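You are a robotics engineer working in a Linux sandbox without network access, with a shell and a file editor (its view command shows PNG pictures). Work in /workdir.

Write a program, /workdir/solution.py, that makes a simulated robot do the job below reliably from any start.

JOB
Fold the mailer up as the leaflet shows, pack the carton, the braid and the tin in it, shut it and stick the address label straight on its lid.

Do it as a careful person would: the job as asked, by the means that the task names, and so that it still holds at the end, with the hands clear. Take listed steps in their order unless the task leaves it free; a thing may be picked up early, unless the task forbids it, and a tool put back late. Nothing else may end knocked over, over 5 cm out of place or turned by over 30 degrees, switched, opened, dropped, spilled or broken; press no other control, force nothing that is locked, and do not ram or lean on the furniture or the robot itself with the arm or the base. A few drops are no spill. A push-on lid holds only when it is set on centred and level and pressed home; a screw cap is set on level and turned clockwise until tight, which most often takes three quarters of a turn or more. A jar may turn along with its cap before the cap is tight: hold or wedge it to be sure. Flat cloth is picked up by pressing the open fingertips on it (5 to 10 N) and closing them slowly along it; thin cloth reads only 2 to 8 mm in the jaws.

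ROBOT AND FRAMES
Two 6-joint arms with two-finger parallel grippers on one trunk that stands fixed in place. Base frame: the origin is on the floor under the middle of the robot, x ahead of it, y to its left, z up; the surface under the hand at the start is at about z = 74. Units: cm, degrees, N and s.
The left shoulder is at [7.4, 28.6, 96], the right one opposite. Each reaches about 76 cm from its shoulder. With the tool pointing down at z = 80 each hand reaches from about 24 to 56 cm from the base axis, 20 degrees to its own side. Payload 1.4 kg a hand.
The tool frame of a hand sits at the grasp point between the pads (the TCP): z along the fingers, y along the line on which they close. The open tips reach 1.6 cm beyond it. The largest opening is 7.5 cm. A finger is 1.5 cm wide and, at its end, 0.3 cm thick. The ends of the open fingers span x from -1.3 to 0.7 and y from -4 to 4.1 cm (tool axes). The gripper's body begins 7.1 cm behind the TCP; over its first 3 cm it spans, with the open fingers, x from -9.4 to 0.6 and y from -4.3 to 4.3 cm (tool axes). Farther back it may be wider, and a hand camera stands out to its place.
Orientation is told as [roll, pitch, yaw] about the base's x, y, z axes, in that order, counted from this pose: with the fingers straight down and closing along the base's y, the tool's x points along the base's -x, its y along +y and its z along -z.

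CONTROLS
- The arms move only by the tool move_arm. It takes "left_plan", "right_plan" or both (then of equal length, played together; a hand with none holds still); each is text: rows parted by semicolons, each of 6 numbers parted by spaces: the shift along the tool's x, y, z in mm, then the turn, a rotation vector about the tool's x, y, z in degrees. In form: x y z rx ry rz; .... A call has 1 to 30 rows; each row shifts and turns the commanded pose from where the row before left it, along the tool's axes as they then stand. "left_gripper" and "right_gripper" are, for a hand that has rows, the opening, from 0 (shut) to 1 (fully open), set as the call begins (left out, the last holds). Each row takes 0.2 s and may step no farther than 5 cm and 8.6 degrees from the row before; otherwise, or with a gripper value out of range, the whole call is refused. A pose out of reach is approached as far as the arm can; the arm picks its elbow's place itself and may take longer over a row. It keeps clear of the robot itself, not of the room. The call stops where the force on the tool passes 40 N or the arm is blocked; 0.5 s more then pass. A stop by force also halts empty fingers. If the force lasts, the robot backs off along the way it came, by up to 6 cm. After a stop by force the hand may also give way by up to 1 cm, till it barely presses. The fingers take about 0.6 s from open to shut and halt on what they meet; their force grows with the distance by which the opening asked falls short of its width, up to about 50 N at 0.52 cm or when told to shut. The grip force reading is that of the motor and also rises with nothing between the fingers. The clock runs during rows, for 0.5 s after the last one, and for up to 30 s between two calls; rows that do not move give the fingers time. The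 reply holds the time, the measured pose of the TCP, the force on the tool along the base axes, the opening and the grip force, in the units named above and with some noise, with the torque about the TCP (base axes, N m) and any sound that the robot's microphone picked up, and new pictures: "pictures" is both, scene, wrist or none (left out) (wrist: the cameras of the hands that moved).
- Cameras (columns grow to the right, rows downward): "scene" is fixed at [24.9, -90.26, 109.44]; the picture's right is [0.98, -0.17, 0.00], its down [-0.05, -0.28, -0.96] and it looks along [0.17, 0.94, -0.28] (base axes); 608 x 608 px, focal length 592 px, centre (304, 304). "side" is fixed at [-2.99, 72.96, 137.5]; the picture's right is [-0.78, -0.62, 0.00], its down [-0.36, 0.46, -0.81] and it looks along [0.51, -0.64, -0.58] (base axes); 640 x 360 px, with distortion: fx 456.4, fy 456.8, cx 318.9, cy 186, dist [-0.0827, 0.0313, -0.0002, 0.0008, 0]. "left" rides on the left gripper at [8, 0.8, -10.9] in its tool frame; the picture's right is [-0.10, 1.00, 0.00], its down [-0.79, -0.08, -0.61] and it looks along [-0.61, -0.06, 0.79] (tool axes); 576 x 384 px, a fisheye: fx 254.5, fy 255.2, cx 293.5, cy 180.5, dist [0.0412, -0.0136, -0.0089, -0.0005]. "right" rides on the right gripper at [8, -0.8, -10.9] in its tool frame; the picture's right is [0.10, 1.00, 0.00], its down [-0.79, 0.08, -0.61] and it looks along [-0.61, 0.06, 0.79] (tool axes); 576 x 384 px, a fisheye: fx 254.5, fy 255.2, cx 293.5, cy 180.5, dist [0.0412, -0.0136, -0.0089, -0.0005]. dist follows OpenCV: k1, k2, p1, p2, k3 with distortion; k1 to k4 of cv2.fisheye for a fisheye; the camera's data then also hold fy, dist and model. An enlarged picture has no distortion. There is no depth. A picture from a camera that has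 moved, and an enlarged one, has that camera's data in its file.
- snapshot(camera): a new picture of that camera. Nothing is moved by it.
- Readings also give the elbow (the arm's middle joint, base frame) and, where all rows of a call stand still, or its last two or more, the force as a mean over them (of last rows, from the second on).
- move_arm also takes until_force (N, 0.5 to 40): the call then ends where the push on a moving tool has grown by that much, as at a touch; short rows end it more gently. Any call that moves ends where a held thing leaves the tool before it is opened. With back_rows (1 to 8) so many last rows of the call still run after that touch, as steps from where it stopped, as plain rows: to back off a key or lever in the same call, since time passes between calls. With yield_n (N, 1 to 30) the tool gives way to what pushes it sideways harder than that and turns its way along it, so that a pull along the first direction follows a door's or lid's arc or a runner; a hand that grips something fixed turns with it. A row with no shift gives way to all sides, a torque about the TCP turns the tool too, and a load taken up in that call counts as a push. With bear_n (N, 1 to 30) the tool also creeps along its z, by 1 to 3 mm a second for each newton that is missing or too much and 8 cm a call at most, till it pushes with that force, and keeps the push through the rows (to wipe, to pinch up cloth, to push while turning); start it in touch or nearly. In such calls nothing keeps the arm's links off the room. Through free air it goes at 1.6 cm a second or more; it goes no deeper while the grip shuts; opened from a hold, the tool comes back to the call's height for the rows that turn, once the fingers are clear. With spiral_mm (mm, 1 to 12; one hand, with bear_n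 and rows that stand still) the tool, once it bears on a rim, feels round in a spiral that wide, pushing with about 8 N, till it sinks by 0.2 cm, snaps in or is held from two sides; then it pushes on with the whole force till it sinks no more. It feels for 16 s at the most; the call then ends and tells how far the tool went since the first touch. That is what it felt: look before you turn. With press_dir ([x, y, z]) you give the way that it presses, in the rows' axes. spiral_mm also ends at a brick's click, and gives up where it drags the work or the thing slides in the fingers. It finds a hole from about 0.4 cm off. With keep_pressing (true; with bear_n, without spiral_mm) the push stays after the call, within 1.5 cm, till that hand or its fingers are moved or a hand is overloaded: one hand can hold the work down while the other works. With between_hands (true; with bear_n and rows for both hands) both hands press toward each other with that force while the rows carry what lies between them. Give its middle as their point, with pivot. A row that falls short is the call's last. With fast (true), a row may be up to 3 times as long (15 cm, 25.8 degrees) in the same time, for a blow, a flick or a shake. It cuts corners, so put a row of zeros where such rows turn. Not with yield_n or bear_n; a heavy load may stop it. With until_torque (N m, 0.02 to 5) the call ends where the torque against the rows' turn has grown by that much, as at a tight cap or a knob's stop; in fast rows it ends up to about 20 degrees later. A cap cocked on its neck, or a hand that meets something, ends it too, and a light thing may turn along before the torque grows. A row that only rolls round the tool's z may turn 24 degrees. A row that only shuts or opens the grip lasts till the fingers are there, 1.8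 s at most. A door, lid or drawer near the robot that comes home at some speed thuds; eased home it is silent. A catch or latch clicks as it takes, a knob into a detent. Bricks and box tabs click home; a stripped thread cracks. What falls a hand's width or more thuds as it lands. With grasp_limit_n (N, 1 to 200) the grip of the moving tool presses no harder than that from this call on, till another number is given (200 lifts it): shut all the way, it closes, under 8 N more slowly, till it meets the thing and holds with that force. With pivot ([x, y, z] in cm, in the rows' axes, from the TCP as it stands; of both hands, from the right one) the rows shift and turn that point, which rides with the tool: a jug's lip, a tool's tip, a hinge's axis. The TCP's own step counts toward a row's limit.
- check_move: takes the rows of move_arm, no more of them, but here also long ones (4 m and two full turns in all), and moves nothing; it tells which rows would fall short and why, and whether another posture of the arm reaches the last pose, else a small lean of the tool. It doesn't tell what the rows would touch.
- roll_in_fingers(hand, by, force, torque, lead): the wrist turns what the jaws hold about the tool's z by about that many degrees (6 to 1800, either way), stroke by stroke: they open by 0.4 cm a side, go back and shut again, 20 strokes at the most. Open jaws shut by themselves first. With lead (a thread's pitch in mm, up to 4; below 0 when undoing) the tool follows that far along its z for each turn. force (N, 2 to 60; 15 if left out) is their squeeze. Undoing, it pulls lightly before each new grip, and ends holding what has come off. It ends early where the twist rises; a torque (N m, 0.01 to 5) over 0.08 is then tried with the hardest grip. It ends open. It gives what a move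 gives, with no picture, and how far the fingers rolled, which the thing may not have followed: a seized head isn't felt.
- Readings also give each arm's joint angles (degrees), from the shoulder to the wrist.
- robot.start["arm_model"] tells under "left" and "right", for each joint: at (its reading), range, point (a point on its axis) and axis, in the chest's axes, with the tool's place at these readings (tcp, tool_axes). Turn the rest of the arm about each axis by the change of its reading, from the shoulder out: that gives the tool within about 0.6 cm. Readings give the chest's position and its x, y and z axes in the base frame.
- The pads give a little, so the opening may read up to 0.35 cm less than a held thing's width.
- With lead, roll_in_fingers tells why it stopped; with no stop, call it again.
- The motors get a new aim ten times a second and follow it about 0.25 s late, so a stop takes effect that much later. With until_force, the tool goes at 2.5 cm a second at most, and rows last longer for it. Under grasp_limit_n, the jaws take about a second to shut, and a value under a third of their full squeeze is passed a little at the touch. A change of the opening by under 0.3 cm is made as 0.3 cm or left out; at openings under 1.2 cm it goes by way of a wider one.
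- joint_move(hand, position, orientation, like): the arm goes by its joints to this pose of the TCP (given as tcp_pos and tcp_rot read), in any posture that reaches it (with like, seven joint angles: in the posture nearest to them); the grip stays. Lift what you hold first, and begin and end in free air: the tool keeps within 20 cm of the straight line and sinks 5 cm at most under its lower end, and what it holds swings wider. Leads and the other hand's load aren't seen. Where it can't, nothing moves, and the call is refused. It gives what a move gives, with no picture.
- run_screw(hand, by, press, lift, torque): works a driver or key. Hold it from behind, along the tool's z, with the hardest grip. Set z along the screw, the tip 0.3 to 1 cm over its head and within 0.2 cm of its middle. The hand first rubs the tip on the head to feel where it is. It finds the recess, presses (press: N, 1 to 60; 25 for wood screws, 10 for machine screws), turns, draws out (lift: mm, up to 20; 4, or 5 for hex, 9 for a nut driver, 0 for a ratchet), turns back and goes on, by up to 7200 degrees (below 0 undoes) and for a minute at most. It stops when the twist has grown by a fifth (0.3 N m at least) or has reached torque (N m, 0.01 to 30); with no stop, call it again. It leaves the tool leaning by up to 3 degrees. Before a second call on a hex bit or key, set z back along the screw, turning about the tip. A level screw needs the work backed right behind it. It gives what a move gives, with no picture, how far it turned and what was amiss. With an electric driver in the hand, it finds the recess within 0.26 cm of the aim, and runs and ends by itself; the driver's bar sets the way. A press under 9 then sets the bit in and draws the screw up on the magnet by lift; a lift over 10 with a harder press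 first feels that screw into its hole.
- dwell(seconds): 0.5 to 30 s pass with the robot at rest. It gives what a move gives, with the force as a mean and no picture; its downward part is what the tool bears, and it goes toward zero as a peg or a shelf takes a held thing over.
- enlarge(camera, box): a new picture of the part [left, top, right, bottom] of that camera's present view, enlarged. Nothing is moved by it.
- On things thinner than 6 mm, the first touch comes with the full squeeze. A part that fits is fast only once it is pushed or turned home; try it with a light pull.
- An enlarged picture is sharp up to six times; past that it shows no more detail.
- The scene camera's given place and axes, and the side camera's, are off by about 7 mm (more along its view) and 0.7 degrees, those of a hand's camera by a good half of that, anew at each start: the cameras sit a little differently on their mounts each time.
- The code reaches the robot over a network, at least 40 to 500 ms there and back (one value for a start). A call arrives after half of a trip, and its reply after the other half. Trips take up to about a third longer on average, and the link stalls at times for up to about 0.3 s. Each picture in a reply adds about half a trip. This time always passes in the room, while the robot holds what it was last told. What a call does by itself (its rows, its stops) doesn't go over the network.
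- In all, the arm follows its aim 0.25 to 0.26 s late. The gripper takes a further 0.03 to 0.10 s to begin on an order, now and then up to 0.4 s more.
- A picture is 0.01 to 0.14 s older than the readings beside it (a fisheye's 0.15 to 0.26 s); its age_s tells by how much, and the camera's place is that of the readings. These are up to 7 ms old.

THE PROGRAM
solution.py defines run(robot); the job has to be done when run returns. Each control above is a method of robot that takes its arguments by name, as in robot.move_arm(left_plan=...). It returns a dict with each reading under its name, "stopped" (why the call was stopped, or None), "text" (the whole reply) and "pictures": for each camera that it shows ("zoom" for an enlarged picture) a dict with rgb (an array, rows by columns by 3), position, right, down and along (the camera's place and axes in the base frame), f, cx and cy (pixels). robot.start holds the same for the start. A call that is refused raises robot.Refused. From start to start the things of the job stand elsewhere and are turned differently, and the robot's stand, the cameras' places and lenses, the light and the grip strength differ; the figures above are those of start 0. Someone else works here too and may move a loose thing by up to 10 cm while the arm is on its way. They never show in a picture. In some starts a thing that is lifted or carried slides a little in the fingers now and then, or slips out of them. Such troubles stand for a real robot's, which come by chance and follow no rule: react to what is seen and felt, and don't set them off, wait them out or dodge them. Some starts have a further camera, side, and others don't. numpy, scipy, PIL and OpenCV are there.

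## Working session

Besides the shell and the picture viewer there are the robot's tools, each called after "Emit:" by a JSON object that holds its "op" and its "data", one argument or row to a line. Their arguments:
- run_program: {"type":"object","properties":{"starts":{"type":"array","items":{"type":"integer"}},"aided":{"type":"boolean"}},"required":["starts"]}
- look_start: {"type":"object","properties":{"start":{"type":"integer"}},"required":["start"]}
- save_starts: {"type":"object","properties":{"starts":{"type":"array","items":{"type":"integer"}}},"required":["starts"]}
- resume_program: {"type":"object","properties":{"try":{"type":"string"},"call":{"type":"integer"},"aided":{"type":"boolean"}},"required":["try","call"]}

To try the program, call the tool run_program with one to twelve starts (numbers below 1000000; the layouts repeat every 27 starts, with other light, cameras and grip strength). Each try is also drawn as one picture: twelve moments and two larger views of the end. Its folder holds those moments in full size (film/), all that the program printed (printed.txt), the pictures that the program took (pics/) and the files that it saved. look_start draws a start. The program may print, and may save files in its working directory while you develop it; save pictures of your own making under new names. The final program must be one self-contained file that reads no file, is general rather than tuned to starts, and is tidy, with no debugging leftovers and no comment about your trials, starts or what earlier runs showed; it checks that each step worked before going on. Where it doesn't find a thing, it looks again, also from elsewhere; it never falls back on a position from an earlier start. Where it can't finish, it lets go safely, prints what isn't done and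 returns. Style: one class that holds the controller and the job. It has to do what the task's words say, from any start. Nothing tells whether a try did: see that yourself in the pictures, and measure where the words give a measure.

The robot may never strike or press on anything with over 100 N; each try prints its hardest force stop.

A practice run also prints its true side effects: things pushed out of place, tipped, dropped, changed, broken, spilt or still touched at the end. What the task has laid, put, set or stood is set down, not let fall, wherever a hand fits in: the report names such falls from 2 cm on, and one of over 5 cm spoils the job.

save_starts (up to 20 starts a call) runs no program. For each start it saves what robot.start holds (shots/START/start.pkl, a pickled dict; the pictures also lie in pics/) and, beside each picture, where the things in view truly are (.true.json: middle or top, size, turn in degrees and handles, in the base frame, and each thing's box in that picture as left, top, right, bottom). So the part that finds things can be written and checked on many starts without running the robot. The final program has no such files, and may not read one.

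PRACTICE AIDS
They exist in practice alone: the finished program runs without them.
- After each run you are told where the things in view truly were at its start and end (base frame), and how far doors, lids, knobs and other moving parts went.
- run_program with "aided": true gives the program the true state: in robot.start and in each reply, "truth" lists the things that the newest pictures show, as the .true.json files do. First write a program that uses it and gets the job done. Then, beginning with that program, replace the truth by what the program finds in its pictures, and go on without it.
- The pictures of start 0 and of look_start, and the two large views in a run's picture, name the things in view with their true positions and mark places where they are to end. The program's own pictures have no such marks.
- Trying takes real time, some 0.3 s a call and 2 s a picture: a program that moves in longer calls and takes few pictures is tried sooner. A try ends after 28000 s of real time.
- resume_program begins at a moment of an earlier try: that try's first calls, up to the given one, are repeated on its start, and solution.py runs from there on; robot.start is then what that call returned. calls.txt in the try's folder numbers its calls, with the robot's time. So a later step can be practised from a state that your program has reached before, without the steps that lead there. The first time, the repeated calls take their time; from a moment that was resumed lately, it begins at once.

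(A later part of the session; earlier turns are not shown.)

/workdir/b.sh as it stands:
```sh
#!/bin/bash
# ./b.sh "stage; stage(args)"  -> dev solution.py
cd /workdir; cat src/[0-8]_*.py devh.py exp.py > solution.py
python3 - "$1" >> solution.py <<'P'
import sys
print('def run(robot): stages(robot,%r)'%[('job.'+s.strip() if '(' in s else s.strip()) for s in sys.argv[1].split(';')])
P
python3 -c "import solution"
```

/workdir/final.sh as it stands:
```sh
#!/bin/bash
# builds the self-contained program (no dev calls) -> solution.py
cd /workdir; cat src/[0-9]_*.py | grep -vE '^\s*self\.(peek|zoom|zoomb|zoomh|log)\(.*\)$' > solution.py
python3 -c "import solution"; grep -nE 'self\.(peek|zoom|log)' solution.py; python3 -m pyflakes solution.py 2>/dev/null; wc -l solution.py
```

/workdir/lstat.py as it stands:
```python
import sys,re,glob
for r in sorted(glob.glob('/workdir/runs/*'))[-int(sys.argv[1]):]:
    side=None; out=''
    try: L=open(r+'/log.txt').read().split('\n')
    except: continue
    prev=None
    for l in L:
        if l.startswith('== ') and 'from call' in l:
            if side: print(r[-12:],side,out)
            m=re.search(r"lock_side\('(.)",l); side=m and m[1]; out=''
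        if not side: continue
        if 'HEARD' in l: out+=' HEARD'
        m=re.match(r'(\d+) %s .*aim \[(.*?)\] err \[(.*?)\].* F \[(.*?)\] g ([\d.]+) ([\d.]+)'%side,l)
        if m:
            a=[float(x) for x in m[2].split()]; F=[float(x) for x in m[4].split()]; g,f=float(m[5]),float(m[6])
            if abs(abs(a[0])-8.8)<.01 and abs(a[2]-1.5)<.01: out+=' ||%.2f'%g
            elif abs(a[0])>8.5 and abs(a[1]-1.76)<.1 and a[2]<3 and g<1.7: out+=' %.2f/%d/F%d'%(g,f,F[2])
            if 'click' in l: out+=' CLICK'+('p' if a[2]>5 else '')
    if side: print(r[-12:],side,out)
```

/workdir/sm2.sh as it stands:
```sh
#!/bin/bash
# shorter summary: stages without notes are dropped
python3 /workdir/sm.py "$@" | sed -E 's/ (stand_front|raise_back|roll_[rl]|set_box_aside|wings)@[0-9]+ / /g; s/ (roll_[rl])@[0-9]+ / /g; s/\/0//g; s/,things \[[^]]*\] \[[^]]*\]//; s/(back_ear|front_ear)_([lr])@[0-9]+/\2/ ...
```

Emit:
{"op": "run_program", "data": {
  "starts": [1053,1054,1055,1056,1057]
}}

```text
start 1053: the program ran to its end; ended at 788 s after 388 calls; force stops 0; side effects: none; picture: runs/125_start1053/film.png
truly, at the start (base frame, cm): mailer middle [38.9, 1.0, 74.1], turned -22.0 degrees; carton middle [37.7, -37.2, 75.2], turned -42.0 degrees; mailer inside top [39.0, 1.4, 74.3], turned -22.0 degrees; braid middle [43.5, -31.4, 75.2], turned -49.0 degrees; tin middle [49.3, -25.4, 75.2], turned -37.0 degrees; address label middle [40.3, 43.1, 81.5], turned -97.0 degrees; mailer left outer wall middle [26.8, 5.8, 74.1], turned to -0.0 degrees (shut 90.0, open 0.0); mailer left wall top middle [23.1, 7.3, 74.1], turned to -0.0 degrees (shut 90.0, open 0.0); mailer left front ear middle [25.2, -2.8, 74.1], turned to -0.0 degrees (shut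 90.0, open 0.0); mailer left inner wall middle [19.5, 8.7, 74.1], turned to -0.0 degrees (shut 90.0, open 0.0); order tray middle [43.5, -31.4, 74.6], turned -45.0 degrees; mailer left back ear middle [31.6, 13.2, 74.1], turned to 0.0 degrees (shut 90.0, open 0.0); mailer front wall middle [35.6, -7.1, 74.1], turned to 0.0 degrees (shut 90.0, open 0.0); mailer back wall middle [42.1, 9.2, 74.1], turned to -0.0 degrees (shut 90.0, open 0.0); mailer right front ear middle [46.1, -11.2, 74.1], turned to -0.0 degrees (shut 90.0, open 0.0); mailer left lid wing middle [35.1, 21.2, 74.1], turned to 0.0 degrees (shut 90.0, open 0.0)
truly, at the end (base frame, cm): mailer middle [41.2, 3.9, 74.1], turned -85.0 degrees; mailer inside top [41.6, 3.9, 74.3], turned -85.0 degrees; braid middle [42.0, 0.8, 75.1], turned 4.0 degrees; tin middle [40.9, 6.5, 76.7], turned -23.0 degrees; address label middle [41.4, 1.9, 81.4], turned -86.0 degrees; mailer right wall top middle [41.9, -5.1, 81.4], turned to 92.6 degrees (shut 90.0, open 0.0); mailer right lid wing middle [42.0, -3.7, 78.6], turned to 103.0 degrees (shut 90.0, open 0.0); mailer right outer wall middle [41.9, -5.5, 77.8], turned to 89.6 degrees (shut 90.0, open 0.0); mailer right front ear middle [39.0, -5.4, 77.7], turned to 89.5 degrees (shut 90.0, open 0.0); mailer right inner wall middle [41.9, -4.7, 77.9], turned to 86.9 degrees (shut 90.0, open 0.0); mailer right back ear middle [44.7, -4.9, 77.6], turned to 89.5 degrees (shut 90.0, open 0.0); mailer left wall top middle [40.4, 12.9, 81.4], turned to 93.5 degrees (shut 90.0, open 0.0); mailer lid middle [41.2, 3.9, 81.2], turned to 91.5 degrees (shut 90.0, open 0.0); mailer left outer wall middle [40.4, 13.2, 77.8], turned to 89.6 degrees (shut 90.0, open 0.0); mailer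 left front ear middle [37.5, 12.6, 77.7], turned to 89.5 degrees (shut 90.0, open 0.0); mailer left inner wall middle [40.4, 12.5, 77.8], turned to 85.9 degrees (shut 90.0, open 0.0)
truly, parts that move: mailer left outer wall turns from 90 (shut) to 0 (open) degrees: -0 at the start, -0 to 90.4 on the way, 89.6 at the end; mailer left wall top turns from 90 (shut) to 0 (open) degrees: -0 at the start, -0 to 98.9 on the way, 93.5 at the end; mailer left front ear turns from 90 (shut) to 0 (open) degrees: -0 at the start, -28.6 to 172 on the way, 89.5 at the end; mailer left inner wall turns from 90 (shut) to 0 (open) degrees: -0 at the start, -0 to 110.2 on the way, 85.9 at the end; mailer left back ear turns from 90 (shut) to 0 (open) degrees: 0 at the start, 0 to 172 on the way, 89.5 at the end; mailer front wall turns from 90 (shut) to 0 (open) degrees: 0 at the start, 0 to 147.4 on the way, 89.3 at the end; mailer back wall turns from 90 (shut) to 0 (open) degrees: -0 at the start, -0 to 91.1 on the way, 91 at the end; mailer right front ear turns from 90 (shut) to 0 (open) degrees: -0 at the start, -28.6 to 172 on the way, 89.5 at the end
The mailer is folded, packed, shut and labelled.

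start 1054: the program ran to its end; ended at 718 s after 378 calls; force stops 0; side effects: none; picture: runs/125_start1054/film.png
truly, at the start (base frame, cm): mailer middle [45.6, -3.5, 74.1], turned -109.0 degrees; carton middle [58.6, -35.9, 75.2], turned 93.0 degrees; mailer inside top [46.0, -3.6, 74.3], turned -109.0 degrees; braid middle [50.4, -36.0, 75.2], turned 86.0 degrees; tin middle [42.1, -36.0, 75.2], turned 98.0 degrees; address label middle [49.9, 39.5, 81.5], turned -106.0 degrees; mailer left front ear middle [41.1, 9.9, 74.1], turned to -0.0 degrees (shut 90.0, open 0.0); mailer front wall middle [37.3, -0.7, 74.1], turned to 0.0 degrees (shut 90.0, open 0.0); mailer left outer wall middle [49.8, 8.8, 74.1], turned to -0.0 degrees (shut 90.0, open 0.0); mailer left wall top middle [51.1, 12.6, 74.1], turned to 0.0 degrees (shut 90.0, open 0.0); mailer right front ear middle [33.8, -11.4, 74.1], turned to -0.0 degrees (shut 90.0, open 0.0); mailer left inner wall middle [52.3, 16.3, 74.1], turned to 0.0 degrees (shut 90.0, open 0.0); mailer left back ear middle [57.5, 4.4, 74.1], turned to 0.0 degrees (shut 90.0, open 0.0); mailer right outer wall middle [41.5, -15.8, 74.1], turned to -0.0 degrees (shut 90.0, open 0.0); mailer back wall middle [54.0, -6.3, 74.1], turned to -0.0 degrees (shut 90.0, open 0.0); mailer right wall top middle [40.2, -19.6, 74.1], turned to 0.0 degrees (shut 90.0, open 0.0)
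truly, at the end (base frame, cm): mailer middle [41.2, 0.3, 74.1], turned -90.0 degrees; carton middle [41.6, 3.3, 75.1], turned -179.0 degrees; mailer inside top [41.6, 0.3, 74.3], turned -90.0 degrees; braid middle [41.9, -2.7, 75.1], turned -180.0 degrees; tin middle [41.8, 3.0, 76.7], turned 108.0 degrees; address label middle [41.3, -1.6, 81.4], turned -90.0 degrees; mailer right wall top middle [41.2, -8.7, 81.4], turned to 92.5 degrees (shut 90.0, open 0.0); mailer right lid wing middle [41.4, -7.3, 78.6], turned to 102.9 degrees (shut 90.0, open 0.0); mailer right outer wall middle [41.2, -9.1, 77.8], turned to 89.6 degrees (shut 90.0, open 0.0); mailer right inner wall middle [41.2, -8.4, 77.9], turned to 86.9 degrees (shut 90.0, open 0.0); mailer right back ear middle [44.0, -8.7, 77.6], turned to 89.5 degrees (shut 90.0, open 0.0); mailer left wall top middle [41.2, 9.3, 81.4], turned to 93.1 degrees (shut 90.0, open 0.0); mailer lid middle [41.2, 0.3, 81.2], turned to 91.5 degrees (shut 90.0, open 0.0); mailer left outer wall middle [41.2, 9.6, 77.8], turned to 89.6 degrees (shut 90.0, open 0.0); mailer left front ear middle [38.3, 9.3, 77.7], turned to 89.5 degrees (shut 90.0, open 0.0); mailer left inner wall middle [41.2, 8.9, 77.9], turned to 86.3 degrees (shut 90.0, open 0.0)
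truly, parts that move: mailer left front ear turns from 90 (shut) to 0 (open) degrees: -0 at the start, -34.4 to 172 on the way, 89.5 at the end; mailer front wall turns from 90 (shut) to 0 (open) degrees: 0 at the start, -0.1 to 148.7 on the way, 89.3 at the end; mailer left outer wall turns from 90 (shut) to 0 (open) degrees: -0 at the start, -0 to 90.4 on the way, 89.6 at the end; mailer left wall top turns from 90 (shut) to 0 (open) degrees: 0 at the start, 0 to 99.1 on the way, 93.1 at the end; mailer right front ear turns from 90 (shut) to 0 (open) degrees: -0 at the start, -34.4 to 172 on the way, 89.5 at the end; mailer left inner wall turns from 90 (shut) to 0 (open) degrees: 0 at the start, 0 to 110.6 on the way, 86.3 at the end; mailer left back ear turns from 90 (shut) to 0 (open) degrees: 0 at the start, 0 to 172 on the way, 89.5 at the end; mailer right outer wall turns from 90 (shut) to 0 (open) degrees: -0 at the start, -0 to 90.4 on the way, 89.6 at the end
The mailer is folded, packed, shut and labelled.

start 1055: the program ran to its end; ended at 804 s after 379 calls; force stops 0; side effects: none; picture: runs/125_start1055/film.png
truly, at the start (base frame, cm): mailer middle [39.3, 2.9, 74.1], turned -25.0 degrees; carton middle [33.9, -24.0, 75.2], turned -113.0 degrees; mailer inside top [39.5, 3.2, 74.3], turned -25.0 degrees; braid middle [41.3, -27.5, 75.2], turned -120.0 degrees; tin middle [48.8, -31.1, 75.2], turned -108.0 degrees; address label middle [38.7, 43.0, 81.5], turned -68.0 degrees; order tray middle [41.3, -27.5, 74.6], turned -116.0 degrees; mailer left outer wall middle [27.6, 8.4, 74.1], turned to -0.0 degrees (shut 90.0, open 0.0); mailer left back ear middle [32.8, 15.5, 74.1], turned to 0.0 degrees (shut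 90.0, open 0.0); mailer front wall middle [35.5, -5.0, 74.1], turned to 0.0 degrees (shut 90.0, open 0.0); mailer left wall top middle [24.0, 10.2, 74.1], turned to 0.0 degrees (shut 90.0, open 0.0); mailer right front ear middle [45.8, -9.8, 74.1], turned to -0.0 degrees (shut 90.0, open 0.0); mailer left inner wall middle [20.4, 11.8, 74.1], turned to 0.0 degrees (shut 90.0, open 0.0); mailer back wall middle [43.1, 10.8, 74.1], turned to -0.0 degrees (shut 90.0, open 0.0); mailer left front ear middle [25.4, -0.1, 74.1], turned to -0.0 degrees (shut 90.0, open 0.0); mailer left lid wing middle [36.9, 23.2, 74.1], turned to 0.0 degrees (shut 90.0, open 0.0)
truly, at the end (base frame, cm): mailer middle [40.5, 6.0, 74.1], turned -84.0 degrees; carton middle [40.8, 9.0, 75.1], turned -174.0 degrees; mailer inside top [40.9, 6.0, 74.3], turned -84.0 degrees; braid middle [41.1, 2.9, 75.1], turned -174.0 degrees; tin middle [41.0, 8.8, 76.7], turned -112.0 degrees; address label middle [40.8, 4.0, 81.4], turned -85.0 degrees; mailer right wall top middle [41.4, -3.0, 81.4], turned to 92.7 degrees (shut 90.0, open 0.0); mailer right lid wing middle [41.5, -1.6, 78.6], turned to 103.0 degrees (shut 90.0, open 0.0); mailer right outer wall middle [41.4, -3.3, 77.8], turned to 89.6 degrees (shut 90.0, open 0.0); mailer right back ear middle [44.2, -2.7, 77.6], turned to 89.5 degrees (shut 90.0, open 0.0); mailer left wall top middle [39.6, 14.9, 81.4], turned to 93.0 degrees (shut 90.0, open 0.0); mailer lid middle [40.6, 6.0, 81.2], turned to 91.5 degrees (shut 90.0, open 0.0); mailer left outer wall middle [39.6, 15.3, 77.8], turned to 89.7 degrees (shut 90.0, open 0.0); mailer left front ear middle [36.8, 14.6, 77.7], turned to 89.9 degrees (shut 90.0, open 0.0); mailer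 left inner wall middle [39.7, 14.6, 77.9], turned to 86.4 degrees (shut 90.0, open 0.0); mailer left lid wing middle [40.0, 13.5, 78.6], turned to 103.2 degrees (shut 90.0, open 0.0)
truly, parts that move: mailer left outer wall turns from 90 (shut) to 0 (open) degrees: -0 at the start, -0 to 90.4 on the way, 89.7 at the end; mailer left back ear turns from 90 (shut) to 0 (open) degrees: 0 at the start, 0 to 172 on the way, 89.5 at the end; mailer front wall turns from 90 (shut) to 0 (open) degrees: 0 at the start, 0 to 148.2 on the way, 89.3 at the end; mailer left wall top turns from 90 (shut) to 0 (open) degrees: 0 at the start, 0 to 99 on the way, 93 at the end; mailer right front ear turns from 90 (shut) to 0 (open) degrees: -0 at the start, -32.4 to 172 on the way, 89.8 at the end; mailer left inner wall turns from 90 (shut) to 0 (open) degrees: 0 at the start, 0 to 110.1 on the way, 86.4 at the end; mailer back wall turns from 90 (shut) to 0 (open) degrees: -0 at the start, -0 to 91.1 on the way, 91 at the end; mailer left front ear turns from 90 (shut) to 0 (open) degrees: -0 at the start, -32.4 to 172 on the way, 89.9 at the end
The mailer is folded, packed, shut and labelled.

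start 1056: the program ran to its end; ended at 801 s after 399 calls; force stops 0; side effects: none; picture: runs/125_start1056/film.png
truly, at the start (base frame, cm): mailer middle [37.0, 0.9, 74.1], turned -111.0 degrees; carton middle [28.5, -33.3, 75.2], turned -82.0 degrees; mailer inside top [37.4, 0.8, 74.3], turned -111.0 degrees; braid middle [36.7, -32.6, 75.2], turned -89.0 degrees; tin middle [45.0, -31.8, 75.2], turned -77.0 degrees; address label middle [35.5, 46.3, 81.5], turned -120.0 degrees; mailer front wall middle [28.8, 4.1, 74.1], turned to 0.0 degrees (shut 90.0, open 0.0); order tray middle [36.7, -32.6, 74.6], turned -85.0 degrees; mailer right front ear middle [24.9, -6.5, 74.1], turned to -0.0 degrees (shut 90.0, open 0.0); mailer right inner wall middle [29.5, -18.6, 74.1], turned to 0.0 degrees (shut 90.0, open 0.0); mailer left front ear middle [32.9, 14.6, 74.1], turned to -0.0 degrees (shut 90.0, open 0.0); mailer right wall top middle [30.9, -14.9, 74.1], turned to 0.0 degrees (shut 90.0, open 0.0); mailer right back ear middle [41.0, -12.7, 74.1], turned to 0.0 degrees (shut 90.0, open 0.0); mailer right outer wall middle [32.3, -11.2, 74.1], turned to -0.0 degrees (shut 90.0, open 0.0); mailer right lid wing middle [49.3, -15.4, 74.1], turned to 0.0 degrees (shut 90.0, open 0.0); mailer left outer wall middle [41.6, 13.1, 74.1], turned to -0.0 degrees (shut 90.0, open 0.0)
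truly, at the end (base frame, cm): mailer middle [40.4, 3.9, 74.1], turned -99.0 degrees; carton middle [41.1, 6.5, 75.1], turned -8.0 degrees; mailer inside top [40.8, 3.9, 74.3], turned -99.0 degrees; tin middle [41.3, 6.3, 76.7], turned -76.0 degrees; address label middle [40.5, 1.9, 81.4], turned -99.0 degrees; mailer right wall top middle [39.1, -5.0, 81.4], turned to 90.9 degrees (shut 90.0, open 0.0); mailer right lid wing middle [39.5, -3.6, 78.6], turned to 102.9 degrees (shut 90.0, open 0.0); mailer right front ear middle [36.2, -4.5, 77.7], turned to 89.9 degrees (shut 90.0, open 0.0); mailer right outer wall middle [39.0, -5.3, 77.8], turned to 89.6 degrees (shut 90.0, open 0.0); mailer right inner wall middle [39.1, -4.6, 77.9], turned to 88.5 degrees (shut 90.0, open 0.0); mailer right back ear middle [41.8, -5.4, 77.6], turned to 89.5 degrees (shut 90.0, open 0.0); mailer left wall top middle [41.8, 12.9, 81.5], turned to 89.1 degrees (shut 90.0, open 0.0); mailer lid middle [40.5, 3.9, 81.2], turned to 91.5 degrees (shut 90.0, open 0.0); mailer left outer wall middle [41.9, 13.2, 77.8], turned to 89.6 degrees (shut 90.0, open 0.0); mailer left front ear middle [38.9, 13.3, 77.7], turned to 89.8 degrees (shut 90.0, open 0.0); mailer left inner wall middle [41.8, 12.5, 77.9], turned to 90.4 degrees (shut 90.0, open 0.0)
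truly, parts that move: mailer front wall turns from 90 (shut) to 0 (open) degrees: 0 at the start, 0 to 146.6 on the way, 89.3 at the end; mailer right front ear turns from 90 (shut) to 0 (open) degrees: -0 at the start, -27.8 to 172 on the way, 89.9 at the end; mailer right inner wall turns from 90 (shut) to 0 (open) degrees: 0 at the start, 0 to 110.7 on the way, 88.5 at the end; mailer left front ear turns from 90 (shut) to 0 (open) degrees: -0 at the start, -27.8 to 172 on the way, 89.8 at the end; mailer right wall top turns from 90 (shut) to 0 (open) degrees: 0 at the start, 0 to 99 on the way, 90.9 at the end; mailer right back ear turns from 90 (shut) to 0 (open) degrees: 0 at the start, 0 to 172 on the way, 89.5 at the end; mailer right outer wall turns from 90 (shut) to 0 (open) degrees: -0 at the start, -0 to 90.4 on the way, 89.6 at the end; mailer right lid wing turns from 90 (shut) to 0 (open) degrees: 0 at the start, 0 to 172 on the way, 102.9 at the end
The mailer is folded, packed, shut and labelled.

start 1057: the program ran to its end; ended at 501 s after 265 calls; force stops 0; side effects: none; picture: runs/125_start1057/film.png
truly, at the start (base frame, cm): mailer middle [48.9, 12.1, 74.1], turned -124.0 degrees; carton middle [45.9, -29.4, 75.2], turned -97.0 degrees; mailer inside top [49.3, 11.9, 74.3], turned -124.0 degrees; braid middle [54.0, -30.8, 75.2], turned -104.0 degrees; tin middle [62.2, -32.2, 75.2], turned -92.0 degrees; address label middle [43.3, 39.3, 81.5], turned -79.0 degrees; label feeder middle [47.3, 40.0, 77.7], turned -79.0 degrees; mailer left front ear middle [48.0, 26.3, 74.1], turned to -0.0 degrees (shut 90.0, open 0.0); mailer front wall middle [41.6, 17.0, 74.1], turned to 0.0 degrees (shut 90.0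, open 0.0); order tray middle [54.0, -30.8, 74.6], turned -100.0 degrees; mailer left wall top middle [58.3, 26.3, 74.1], turned to 0.0 degrees (shut 90.0, open 0.0); mailer left outer wall middle [56.1, 23.0, 74.1], turned to -0.0 degrees (shut 90.0, open 0.0); mailer left inner wall middle [60.5, 29.5, 74.1], turned to 0.0 degrees (shut 90.0, open 0.0); mailer right front ear middle [35.5, 7.5, 74.1], turned to -0.0 degrees (shut 90.0, open 0.0)
truly, at the end (base frame, cm): mailer middle [38.4, -0.5, 74.1], turned -83.0 degrees; carton middle [45.9, -29.4, 75.2], turned -97.0 degrees; mailer inside top [38.8, -0.4, 74.3], turned -83.0 degrees; braid middle [54.0, -30.8, 75.2], turned -104.0 degrees; tin middle [62.2, -32.2, 75.2], turned -92.0 degrees; address label middle [43.3, 39.3, 81.5], turned -79.0 degrees; mailer right lid wing middle [45.3, -10.6, 86.3], turned to 0.1 degrees (shut 90.0, open 0.0); mailer right wall top middle [39.5, -9.4, 81.4], turned to 93.0 degrees (shut 90.0, open 0.0); mailer left inner wall middle [37.0, 10.4, 82.7], turned to 31.8 degrees (shut 90.0, open 0.0); mailer left lid wing middle [42.6, 11.0, 86.3], turned to 0.3 degrees (shut 90.0, open 0.0); mailer lid middle [43.9, 0.2, 86.4], turned to -0.0 degrees (shut 90.0, open 0.0); mailer right inner wall middle [39.4, -9.0, 77.9], turned to 86.4 degrees (shut 90.0, open 0.0); mailer right outer wall middle [39.5, -9.7, 77.8], turned to 89.6 degrees (shut 90.0, open 0.0); mailer left wall top middle [36.7, 13.2, 80.2], turned to 58.6 degrees (shut 90.0, open 0.0); mailer tuck flap middle [44.2, 0.3, 94.7], turned to -0.0 degrees (shut 90.0, open 0.0); mailer right front ear middle [36.6, -9.8, 77.7], turned to 89.5 degrees (shut 90.0, open 0.0)
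truly, parts that move: mailer left front ear turns from 90 (shut) to 0 (open) degrees: -0 at the start, -37.5 to 172 on the way, 91.4 at the end; mailer front wall turns from 90 (shut) to 0 (open) degrees: 0 at the start, 0 to 149.4 on the way, 88.8 at the end; mailer left wall top turns from 90 (shut) to 0 (open) degrees: 0 at the start, 0 to 99.3 on the way, 58.6 at the end; mailer left outer wall turns from 90 (shut) to 0 (open) degrees: -0 at the start, -0 to 90.4 on the way, 90.3 at the end; mailer left inner wall turns from 90 (shut) to 0 (open) degrees: 0 at the start, 0 to 58.8 on the way, 31.8 at the end; mailer right front ear turns from 90 (shut) to 0 (open) degrees: -0 at the start, -37.5 to 172 on the way, 89.5 at the end; mailer right inner wall turns from 90 (shut) to 0 (open) degrees: 0 at the start, 0 to 110.8 on the way, 86.4 at the end; mailer right outer wall turns from 90 (shut) to 0 (open) degrees: -0 at the start, -0 to 90.4 on the way, 89.6 at the end
Stopped because the left side wall would not lock. Not done: fold the mailer; pack the carton, the braid and the tin; shut the lid; stick the label on.
```

```bash
cd /workdir; ls runs/125_start1057 runs/125_start1057/film; tail -75 runs/125_start1057/calls.txt | cut -c1-200; sed -n 180,330p src/3_fold.py
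```

```text
runs/125_start1057:
calls.txt
film
film.png
pics
printed.txt
solution.py

runs/125_start1057/film:
00_0s.png
01_28s.png
02_51s.png
03_74s.png
04_99s.png
05_129s.png
06_154s.png
07_212s.png
08_266s.png
09_330s.png
10_412s.png
11_501s.png
191 363.2 s move_arm
192 365.5 s move_arm
193 367.4 s move_arm
194 367.7 s snapshot
195 369.2 s move_arm
196 370.4 s move_arm
197 372.1 s move_arm
198 373.0 s move_arm
199 373.9 s move_arm
200 377.1 s move_arm
201 379.4 s move_arm
202 382.0 s move_arm
203 383.7 s move_arm
204 385.7 s move_arm
205 387.4 s move_arm
206 388.3 s move_arm
207 389.2 s move_arm
208 392.1 s move_arm
209 394.4 s move_arm
210 396.9 s move_arm
211 398.7 s move_arm
212 400.7 s move_arm
213 402.4 s move_arm
214 403.3 s move_arm
215 404.3 s move_arm
216 407.0 s move_arm
217 409.4 s move_arm
218 411.9 s move_arm
219 413.6 s move_arm
220 415.6 s move_arm
221 417.3 s move_arm
222 418.4 s move_arm
223 419.4 s move_arm
224 422.1 s move_arm
225 424.4 s move_arm
226 427.0 s move_arm
227 428.7 s move_arm
228 430.7 s move_arm
229 432.4 s move_arm
230 433.4 s move_arm
231 434.3 s move_arm
232 436.8 s move_arm
233 439.2 s move_arm
234 441.7 s move_arm
235 443.4 s move_arm
236 445.3 s move_arm
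237 447.1 s move_arm
238 448.0 s move_arm
239 448.9 s move_arm
240 450.7 s move_arm
241 453.2 s move_arm
242 455.5 s move_arm
243 458.1 s move_arm
244 459.8 s move_arm
245 461.7 s move_arm
246 463.6 s move_arm
247 464.5 s move_arm
248 465.5 s move_arm
249 468.2 s move_arm
250 470.6 s move_arm
251 473.1 s move_arm
252 474.9 s move_arm
253 476.8 s move_arm
254 478.7 s move_arm
255 479.7 s move_arm
256 480.6 s move_arm
257 483.9 s move_arm
258 486.3 s move_arm
259 488.9 s move_arm
260 490.7 s move_arm
261 491.6 s move_arm
262 495.2 s move_arm
263 495.4 s snapshot
264 497.1 s move_arm
265 500.6 s move_arm
            if hand == 'left' and self.angles['back'] > 83:
                self.hold(9)
                return
        raise Trouble('the back wall would not stand up')

    def held(self, down, roll=0, inward=0):
        """The holding hand's pose when it presses the box down or rolls it up on its own side."""
        hand, (tcp, axes, _) = self.holding
        edge, turn = SIDE[hand] * OUTER * U, spin(V * SIDE[hand] * roll)
        return edge + turn @ (tcp - edge), turn @ axes, np.r_[-SIDE[hand] * inward, 0, -down, 0, 0, 0]

    def hold(self, down, roll=0):
        self.go(self.holding[0], self.held(down, roll), step=1)

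    def let_go(self, hand, *onward, gap=3):
        """Opens the jaws where they are, lifts them off the wall that they held and goes on."""
        here = lifted(self.to_mailer(self.aim[hand]), 0)
        self.go(hand, here)
        self.go(hand, here, here, here, lifted(here, (0, -1.5, 8.5)), *onward, grip=gap, step=2.5)

    def on_side(self, hand, u, z, tilt=0, gap=0):
        """The pose with the inner fingertip at a point, leaning back far enough to clear the lid."""
        return pose((SIDE[hand] * u, .4, z), across(hand, tilt, 32), (0, SIDE[hand] * gap / 2, TIP))

    def round_side(self, hand, z, angle, radius, *rest):
        """The same, with the point given by its angle and radius from a crease of the outer wall."""
        return self.on_side(hand, OUTER + radius * cos(angle), z + radius * sin(angle), *rest)

    def roll_side(self, hand):
        """Gets under a side strip while the other hand tips the box, and stands it up against the ears."""
        holder, gap = OTHER[hand], 5.4

        def at(*place):
            return self.round_side(hand, *place)

        self.move({hand: [self.on_side(hand, 20, 13, 25), self.on_side(hand, 26, 8, 40)],
                   holder: [self.held(3), self.held(2, 8)]}, {hand: 0})
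        self.go(hand, self.on_side(hand, 26, 2.6, 45), self.on_side(hand, 22.4, 2.6, 45), step=1.5)
        self.move({hand: [at(0, 14, 13, 45)], holder: [self.held(3), self.held(12)]}, step=1)
        self.go(hand, *[at(0, a, 13, 45) for a in (22, 33, 45)], step=1.5)
        self.peek(hand)
        self.go(hand, at(0, 50, 12.8, 40, gap), grip=gap, step=1)
        self.go(hand, at(0, 65, 12.5, 38, gap), at(0, 80, 11.5, 35, gap), at(0, 87, 10.5, 35, gap), step=1.5)
        self.move({hand: [at(HEIGHT, *place, gap) for place in ((100, 3.1, 35), (120, 3.3, 32), (140, 3.7, 27))],
                   holder: [self.held(12, 0, push) for push in (3, 5, 4)]}, step=1)
        self.angles.update({f'{hand} outer': 90, f'{hand} top': 34, f'{hand} inner': 12})
        self.locate([self.view(hand)], ['lid'])

    def pinch_side(self, hand):
        """Rolls the inner wall down between the open jaws and pinches it to the outer one; tells if they met."""
        gap = 5.4
        self.move({hand: [self.on_side(hand, 4.6, 7.5, 13, gap)], OTHER[hand]: [self.held(12)]}, step=1)
        self.go(hand, *[self.on_side(hand, *place, gap) for place in ((4.5, 5.5, 5), (4.3, 3, 0), (4.3, 1.6, 0))],
                step=1)
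        self.peek(hand)
        self.go(hand, self.on_side(hand, 6.7, 1.5, 0, 2.8), grip=2.8, hold=1, step=.7)
        self.go(hand, self.on_side(hand, 8.8, 1.5), grip=0, hold=5, grasp_limit_n=30)
        self.peek(hand)
        return self.gap(hand) < 1.3

    def seat_tab(self, hand):
        """Bears on the pinched wall with the palm while the inner fingertip pushes its tab across the slot."""
        g, clicks = SIDE[hand], self.clicks
        wall = g * self.to_mailer(self.where(hand))[0][0]

        def palm(up, down=0):
            return pose((g * (wall - .2), -4.4, HEIGHT + .35 + up), across(hand, -4, 41), (.6, 0, -7.1),
                        6 * g * U - down * Z)

        self.go(hand, self.on_side(hand, wall, 1.6), self.on_side(hand, wall, 1.6), palm(1), grip=2, step=1)
        for force, limit in ((21, 30), (25, 30), (27, 36), (27, 44)):
            if self.clicks == clicks:
                up, push = self.press(hand, palm, force)
            if self.clicks == clicks:
                self.go(hand, palm(up, push), grip=0, hold=6, grasp_limit_n=limit)
                self.go(hand, palm(up + .1, push), grip=2, hold=2)
        self.go(hand, lifted(palm(1), 0), step=1)

    def press_side(self, hand):
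        """Presses a rolled side wall home from above."""
        g = SIDE[hand]

        def top(up, down=0):
            return pose((g * 8.8, 0, HEIGHT + .15 + up), along(hand, 4, 8), push=-down * Z)

        self.go(hand, lifted(top(4), 2 * g * U), top(2), top(1.2), grip=0)
        up, _ = self.press(hand, top, 22, .3)
        self.go(hand, top(up), top(3), lifted(top(5), 4 * g * U), pose((g * 13, -1.5, 13), across(hand, 0, 25)))

    def gather_side(self, hand):
        """Stands a side wall that has sprung back up again, with the open jaws round its top."""
        self.go(hand, self.on_side(hand, 17, 14, 45, OPENING), self.on_side(hand, 17, 9, 45, OPENING), grip=OPENING)
        self.move({hand: [self.on_side(hand, 4.4, 9.2, 45, OPENING)], OTHER[hand]: [self.held(12, 0, 4)]}, step=1.5)
        self.go(hand, self.on_side(hand, 5.1, 8.5, 35, 5.4), grip=5.4, step=.5)

    def stands_firm(self, hand):
        """Nudges a side wall, which makes it spring open unless it is locked, and looks at it."""
        self.gather_side(hand)
        self.let_go(hand, self.aside(hand), gap=OPENING)
        return likeliest([self.view(hand)], self.place, self.angles, f'{hand} outer', (30, 50, 70, 90)) == 90

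    def lock_side(self, hand):
        """Rolls the inner wall in and presses it down until its tab clicks."""
        clicks = self.clicks
        self.move({hand: [self.on_side(hand, 5.4, 8.9, 20, 5.4)], OTHER[hand]: [self.held(12, 0, 2)]}, step=1)
        self.angles.update({f'{hand} {name}': 90 for name in ('outer', 'top', 'inner')})
        for attempt in range(8):
            try:
                if attempt:
                    self.gather_side(hand)
                pinched = self.pinch_side(hand)
                if pinched and self.clicks == clicks:
                    self.seat_tab(hand)
                self.let_go(hand)
                if pinched or self.clicks > clicks:
                    self.press_side(hand)
            except Blocked:
                self.hold(12)
                self.let_go(hand)
            if self.clicks > clicks:
                return
        if not self.stands_firm(hand):
            raise Trouble(f'the {hand} side wall would not lock')

    def take_by_side(self, hand):
        """Pinches a finished side wall."""
        grip = self.on_side(hand, 9, 3)
        self.go(hand, lifted(grip, (0, -1.5, 8)), grip=4)
        self.go(hand, grip, step=1.5)
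        self.go(hand, grip, grip=0, hold=4, grasp_limit_n=200)
        if self.gap(hand) < .5:
            raise Trouble(f'the {hand} side wall was missed')
        self.holding = hand, grip

    def change_hands(self):
        """The right hand takes the box over and slides it to where the left strip has room."""
        self.take_by_side('right')
        self.let_go('left', self.aside('left'))
        self.angles.update(back=88, front=88)
        self.look(['left'], ['lid'])
        room = [u + 1j * v for u in range(-37, 13, 2) for v in range(-8, 7, 2)]
        self.shift_box(self.free_place(room, 38.5, 0))
        self.look(['left'], ['lid'])

    def shift_box(self, goal):
        """Slides the box over the table with the right hand, which holds it; the left one keeps beside it."""
        places = np.linspace(self.place, goal, 5)
        self.drive({'right': [self.to_base(self.held(0), place) for place in places],
                    'left': [self.to_base(self.aside('left', place=place), place) for place in places]},
                   step=1.5, hold=2)
        self.place = np.array(goal, float)
```

View /workdir/runs/125_start1057/film.png

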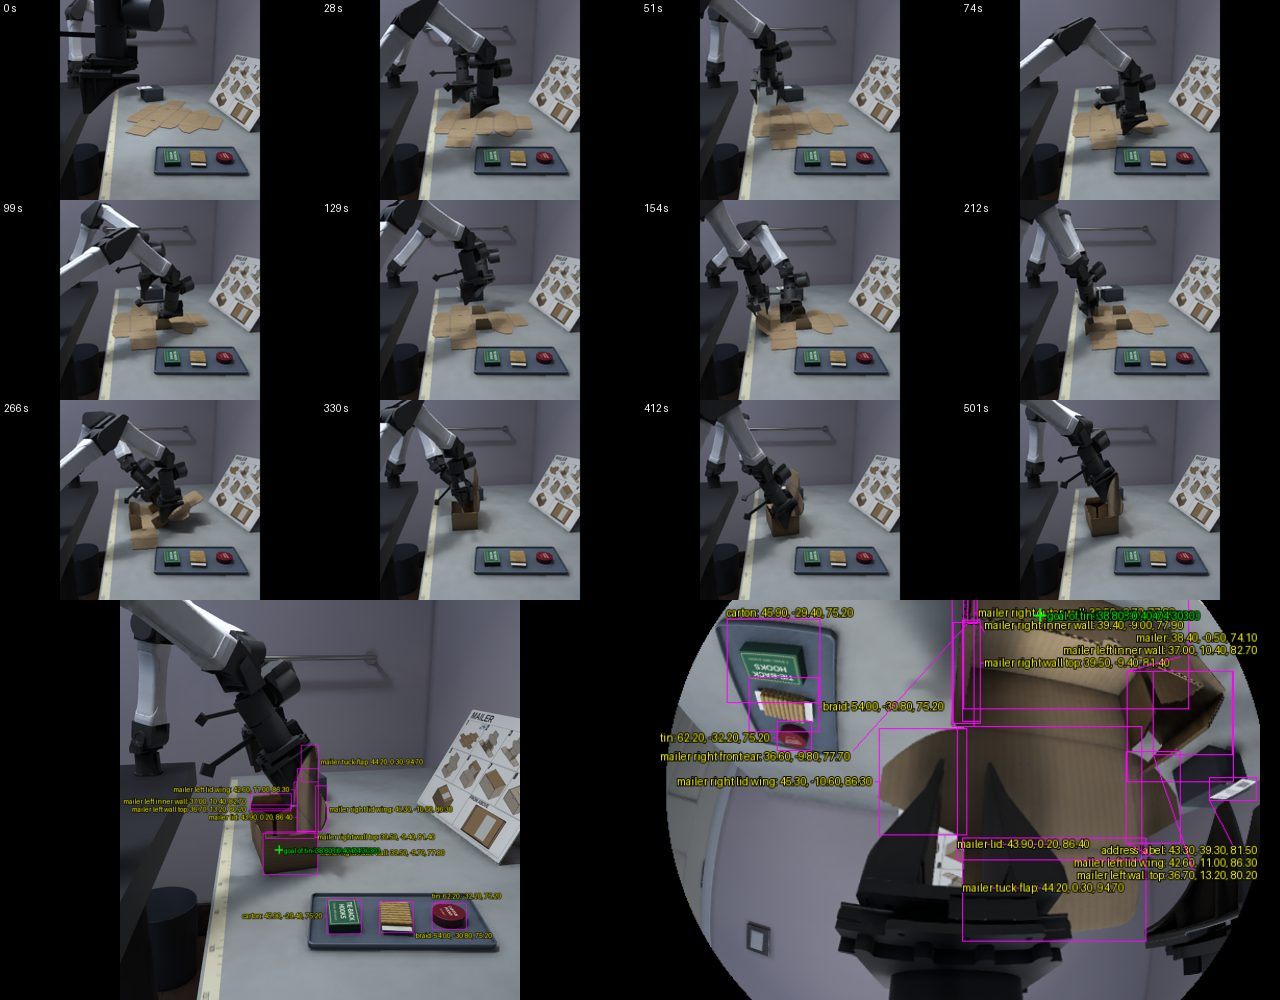

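```bash
cd /workdir && export OMP_NUM_THREADS=1 OPENBLAS_NUM_THREADS=1 && cat stages1.txt && ls runs/125_start1057/pics | tail -12 && ./b.sh "$(cat stages1.txt)" && cat mont.py | head -30
```

```text
look_around; square_up; crease_back_ear('right'); crease_back_ear('left'); stand_front_wall; crease_front_ear('left'); crease_front_ear('right'); raise_back_wall; roll_side('right'); lock_side('right'); change_hands; roll_side('left'); lock_side('left'); pack; make_room_for_lid; crease_wings; fold_tuck; shut_lid; stick_label
180_right.json
180_right.png
190_right.json
190_right.png
220_left.json
220_left.png
222_left.json
222_left.png
230_left.json
230_left.png
305_left.json
305_left.png
import sys,cv2,numpy as np,glob
run=sys.argv[1]; names=sys.argv[2:]
ims=[]
for n in names:
    f=glob.glob(f'runs/{run}/pics/{n}*.png')[0]; im=cv2.imread(f); im=(255*(im/255.)**.75).astype(np.uint8)
    im=cv2.resize(im,(504,336)); cv2.putText(im,f.split('/')[-1],(5,18),0,.6,(0,255,255),2); ims.append(im)
while len(ims)%3: ims.append(ims[0]*0)
cv2.imwrite('v/m.png',np.vstack([np.hstack(ims[i:i+3]) for i in range(0,len(ims),3)]))
```

Emit:
{"op": "run_program", "data": {
  "starts": [1057],
  "aided": true
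}}

```text
start 1057: the program ran to its end; ended at 743 s after 394 calls; force stops 0; side effects: none; picture: runs/126_start1057/film.png
truly, at the start (base frame, cm): mailer middle [48.9, 12.1, 74.1], turned -124.0 degrees; carton middle [45.9, -29.4, 75.2], turned -97.0 degrees; mailer inside top [49.3, 11.9, 74.3], turned -124.0 degrees; braid middle [54.0, -30.8, 75.2], turned -104.0 degrees; tin middle [62.2, -32.2, 75.2], turned -92.0 degrees; address label middle [43.3, 39.3, 81.5], turned -79.0 degrees; label feeder middle [47.3, 40.0, 77.7], turned -79.0 degrees; mailer left front ear middle [48.0, 26.3, 74.1], turned to -0.0 degrees (shut 90.0, open 0.0); mailer front wall middle [41.6, 17.0, 74.1], turned to 0.0 degrees (shut 90.0, open 0.0); order tray middle [54.0, -30.8, 74.6], turned -100.0 degrees; mailer left wall top middle [58.3, 26.3, 74.1], turned to 0.0 degrees (shut 90.0, open 0.0); mailer left outer wall middle [56.1, 23.0, 74.1], turned to -0.0 degrees (shut 90.0, open 0.0); mailer left inner wall middle [60.5, 29.5, 74.1], turned to 0.0 degrees (shut 90.0, open 0.0); mailer right front ear middle [35.5, 7.5, 74.1], turned to -0.0 degrees (shut 90.0, open 0.0)
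truly, at the end (base frame, cm): mailer middle [39.7, 2.1, 74.1], turned -89.0 degrees; carton middle [39.7, 5.1, 75.1], turned -179.0 degrees; mailer inside top [40.1, 2.1, 74.3], turned -89.0 degrees; braid middle [40.1, -1.1, 75.1], turned -179.0 degrees; tin middle [39.9, 5.0, 76.7], turned -81.0 degrees; address label middle [40.2, 0.2, 81.4], turned -89.0 degrees; mailer right wall top middle [39.8, -6.9, 81.5], turned to 89.0 degrees (shut 90.0, open 0.0); mailer right front ear middle [36.9, -6.9, 77.7], turned to 89.5 degrees (shut 90.0, open 0.0); mailer right lid wing middle [40.1, -5.4, 78.6], turned to 103.0 degrees (shut 90.0, open 0.0); mailer right outer wall middle [39.8, -7.2, 77.8], turned to 89.6 degrees (shut 90.0, open 0.0); mailer right inner wall middle [39.8, -6.5, 77.9], turned to 90.4 degrees (shut 90.0, open 0.0); mailer right back ear middle [42.6, -6.8, 77.6], turned to 89.5 degrees (shut 90.0, open 0.0); mailer left wall top middle [39.7, 11.2, 81.5], turned to 90.2 degrees (shut 90.0, open 0.0); mailer lid middle [39.8, 2.1, 81.2], turned to 91.5 degrees (shut 90.0, open 0.0); mailer left outer wall middle [39.7, 11.5, 77.8], turned to 89.6 degrees (shut 90.0, open 0.0); mailer left front ear middle [36.8, 11.1, 77.7], turned to 89.5 degrees (shut 90.0, open 0.0)
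truly, parts that move: mailer left front ear turns from 90 (shut) to 0 (open) degrees: -0 at the start, -30.7 to 172 on the way, 89.5 at the end; mailer front wall turns from 90 (shut) to 0 (open) degrees: 0 at the start, 0 to 147.9 on the way, 89.3 at the end; mailer left wall top turns from 90 (shut) to 0 (open) degrees: 0 at the start, 0 to 99.2 on the way, 90.2 at the end; mailer left outer wall turns from 90 (shut) to 0 (open) degrees: -0 at the start, -0 to 90.4 on the way, 89.6 at the end; mailer left inner wall turns from 90 (shut) to 0 (open) degrees: 0 at the start, 0 to 110.3 on the way, 89.2 at the end; mailer right front ear turns from 90 (shut) to 0 (open) degrees: -0 at the start, -30.7 to 172 on the way, 89.5 at the end; mailer right inner wall turns from 90 (shut) to 0 (open) degrees: 0 at the start, 0 to 106.8 on the way, 90.4 at the end; mailer right outer wall turns from 90 (shut) to 0 (open) degrees: -0 at the start, -0 to 90.4 on the way, 89.6 at the end
```

```bash
cd /workdir && ./final.sh; ./sm2.sh 1; python3 lstat.py 1
```

```text
1900 solution.py
# 126_start1057 edge 28 square_up@11:(39 4 -90 0) r:bite True,93/93 l:bite True,90/92 stand_front@83:bite True,148,88 l:pinch 0.6,85/94 r:pinch 0.6,101/95 raise_back@137:30,62,87 lock_r@170:99,73,click change_hands@189:(38.5 0 -82.5 0) lock_l@208:99,70,click pack@232:box [ 39.   8. -84.],c9,c8(0.1),c6,IN(-3.3 0.2 -0 0.9),b8,b8(-0.4),b7,b8,IN(2.8 0.6 6 0.7),t9,t8,t5(-0.1),IN(-3.6 0.5 0.9) make_room_for_lid@302:box [ 39.   2. -96.] fold_tuck@332:tuck101/108,tuck101/108 shut_lid@340:lid91/60 stick_label@356:L10,L10,plan(-0.5 0 45 -1),held(0.1 -0.0 0.98),stuck(-0.0 1.00) END 394 real 951
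  off [0.1 0.  0.1]
26_start1057 r  ||0.87 CLICK
26_start1057 l  ||0.87 0.93/30/F17 CLICK
```

```bash
cd /workdir && python3 mont.py 125_start1057 190_right 220_left 222_left 230_left 305_left; sed -n 165,196p runs/125_start1057/calls.txt; cat devh.py | head -120
```

```text
165 316.1 s move_arm
166 318.5 s move_arm
167 319.9 s move_arm
168 321.6 s move_arm
169 322.5 s move_arm
170 324.6 s move_arm
171 328.3 s move_arm
172 329.5 s move_arm
173 330.4 s move_arm
174 331.3 s move_arm
175 332.3 s move_arm
176 334.0 s move_arm
177 335.0 s move_arm
178 340.2 s move_arm
179 341.3 s move_arm
180 343.2 s move_arm
181 345.1 s move_arm
182 346.6 s move_arm
183 350.0 s move_arm
184 350.2 s snapshot
185 353.4 s move_arm
186 353.6 s snapshot
187 356.2 s move_arm
188 358.4 s move_arm
189 360.1 s move_arm
190 362.1 s move_arm
191 363.2 s move_arm
192 365.5 s move_arm
193 367.4 s move_arm
194 367.7 s snapshot
195 369.2 s move_arm
196 370.4 s move_arm


# ======== dev harness
import pickle, glob, time, traceback
np.set_printoptions(precision=2, suppress=True, linewidth=200)
class Spy:
    def __init__(s, robot): s.r = robot; s.calls = 0; s.start = robot.start; s.Refused = robot.Refused; s.f = open('log.txt', 'w'); s.truth = {}
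    def log(s, *a): print(*a, file=s.f, flush=True)
    def __getattr__(s, k):
        def call(**kw):
            r = getattr(s.r, k)(**kw); s.calls += 1; s.last = r
            if k in ('snapshot', 'enlarge', 'dwell') and (r.get('heard') or 'click' in r.get('text', '')): s.log('   HEARD in', k, s.calls, r.get('heard'), r.get('text')[:200])
            if k in ('snapshot', 'enlarge') and r.get('truth'):
                T = {t['name']: t for t in r['truth']}; s.truth.update(T)
                s.log('   T', s.calls, ' '.join(''.join(w[0] for w in k[7:].replace('wing', 'Wing').split()) + '=%.1f' % t['now'] for k, t in sorted(T.items()) if abs(t.get('now', 0)) > .5), [T['mailer'][k] for k in ('centre', 'yaw', 'tilt')] if 'mailer' in T else '')
            return r
        return call
class Dev(MailerJob):
    def log(self, *a): self.robot.log(*a)
    def drive(self, ways, *a, **k):
        try: super().drive(ways, *a, **k)
        finally:
            for h in ways:
                p, R, _ = self.to_mailer(self.where(h)); pa, Ra, _ = self.to_mailer(ways[h][-1]); r = self.reply
                self.log(self.robot.calls, h[0], 't', r['t'], 'aim', pa + 1.6 * Ra[:, 2], 'err', p - pa, 'rot', np.round(spin_of(R @ Ra.T), 1), 'F', np.round(np.array(r[h + '_force']) @ frame_of(self.place)[1]), 'g', r[h + '_finger_gap'], r[h + '_grasp_force'], (r['stopped'] or '')[:60], r.get('heard', ''),
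                         *[l[:400] + str(r[h + '_joint angles']) for l in r['text'].split('\n') if 'short' in l])
    def calibrate(self, s):
        e, p, m = super().calibrate(s); self.log('== cal', len(s[-1]['views']), round(m, 2), e['left'], e['right'], p); return e, p, m
    def view(self, hand):
        v = super().view(hand); self.keep(v); return v
    def keep(self, v):
        self.robot.kept = self.robot.__dict__.get('kept', []) + [dict({k: x for k, x in v.items() if k not in ('light', 'brown', 'rgb')}, rgb=self.robot.last['pictures'][v['hand']]['rgb'], place=self.place.copy(), angles=dict(self.angles), truth=self.robot.last.get('truth'), call=self.robot.calls)]
    def locate(self, views, creases=(), *a, **k):
        sh = super().locate(views, creases, *a, **k); self.log('== loc 0', self.place, {n: round(float(self.angles[n])) for n in creases}); return sh
    def press(self, hand, at, f, *a):
        c = self.robot.calls; up = super().press(hand, at, f, *a); self.log('== press', hand[0], f, 'up %.2f felt %.0f in %d' % (up[0], self.reply[hand + '_force'][2], self.robot.calls - c)); return up
    def free_place(self, o, *a):
        g = super().free_place(o, *a); self.log('== goal', g, self.crowding(g[None], o)); return g
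    def zoom(self, pt=(0, 0, 5), half=16, cam='scene'):
        c = self.scene; o, B = frame_of(self.place); q = np.array([c['right'], c['down'], c['along']]) @ (o + B @ pt - c['position'])
        x, y = q[:2] / q[2] * c['f'] + [c['cx'], c['cy']]; w = half * c['f'] / q[2]; x = np.clip(x, w, 608 - w); y = np.clip(y, w, 608 - w)
        self.robot.enlarge(camera=cam, box=[int(x - w), int(y - w), int(x + w), int(y + w)])
    def peek(self, hand='left'): self.robot.snapshot(camera=hand)
def stages(robot, names):
    t0 = time.time(); spy = Spy(robot); k0 = 0
    if robot.start['t'] > .5:
        files = sorted(glob.glob('/workdir/runs/*/ck_*.pkl'))[::-1]
        key = '_%.1f_%.0f.pkl' % (robot.start['t'], 0)
        cand = [(abs(float(f.split('_')[-2]) - robot.start['t']), i, f) for i, f in enumerate(files)]
        for _, _, f in sorted(cand):
            d = pickle.load(open(f, 'rb'))
            if np.allclose(d['pos'], robot.start['left_tcp_pos'] + robot.start['right_tcp_pos'], atol=.3): break
        job = Dev.__new__(Dev); job.__dict__.update(MailerJob(spy).__dict__ if 'arm_model' in robot.start else {'carrying': None}); job.__dict__.update(d['state']); job.robot, job.reply = spy, robot.start; spy.calls, k0 = d['calls'], d['k']
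    else:
        job = Dev(spy); job.scene = {k: v for k, v in robot.start['pictures']['scene'].items() if k != 'rgb'}
    try:
        for k, name in enumerate(names):
            if k < k0: continue
            spy.log('==', name, 'from call', spy.calls, 'real %.0f' % (time.time() - t0))
            exec(name if '(' in name else 'job.' + name + '()', dict(globals(), job=job))
            job.reply = spy.dwell(seconds=.5)
            state = {k: v for k, v in job.__dict__.items() if k not in ('robot', 'reply')}
            pickle.dump(dict(pos=job.reply['left_tcp_pos'] + job.reply['right_tcp_pos'], state=state, calls=spy.calls, k=k + 1), open('ck_%d_%.1f_0.pkl' % (k, job.reply['t']), 'wb'))
    except Exception as e:
        spy.log('ERR', repr(e), *[f'{f.name}:{f.lineno}' for f in traceback.extract_tb(e.__traceback__)[2:]]); job.zoom(half=22)
    spy.log('== end at call', spy.calls, 'real %.0f' % (time.time() - t0)); pickle.dump(spy.__dict__.get('kept', []), open('kept.pkl', 'wb'))
def zoomh(job, hand, pt, half=4):
    v = job.corrected(job.raw_view(hand)); o, B = frame_of(job.place); P = o + B @ np.array(pt, float)
    x, y = project(v, P[None])[0]; w = half * v['f'] / np.linalg.norm(P - v['position']); x = np.clip(x, w, 576 - w); y = np.clip(y, w, 384 - w)
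    job.robot.enlarge(camera=hand, box=[int(x - w), int(y - w), int(x + w), int(y + w)])
Dev.zoomh = zoomh
```

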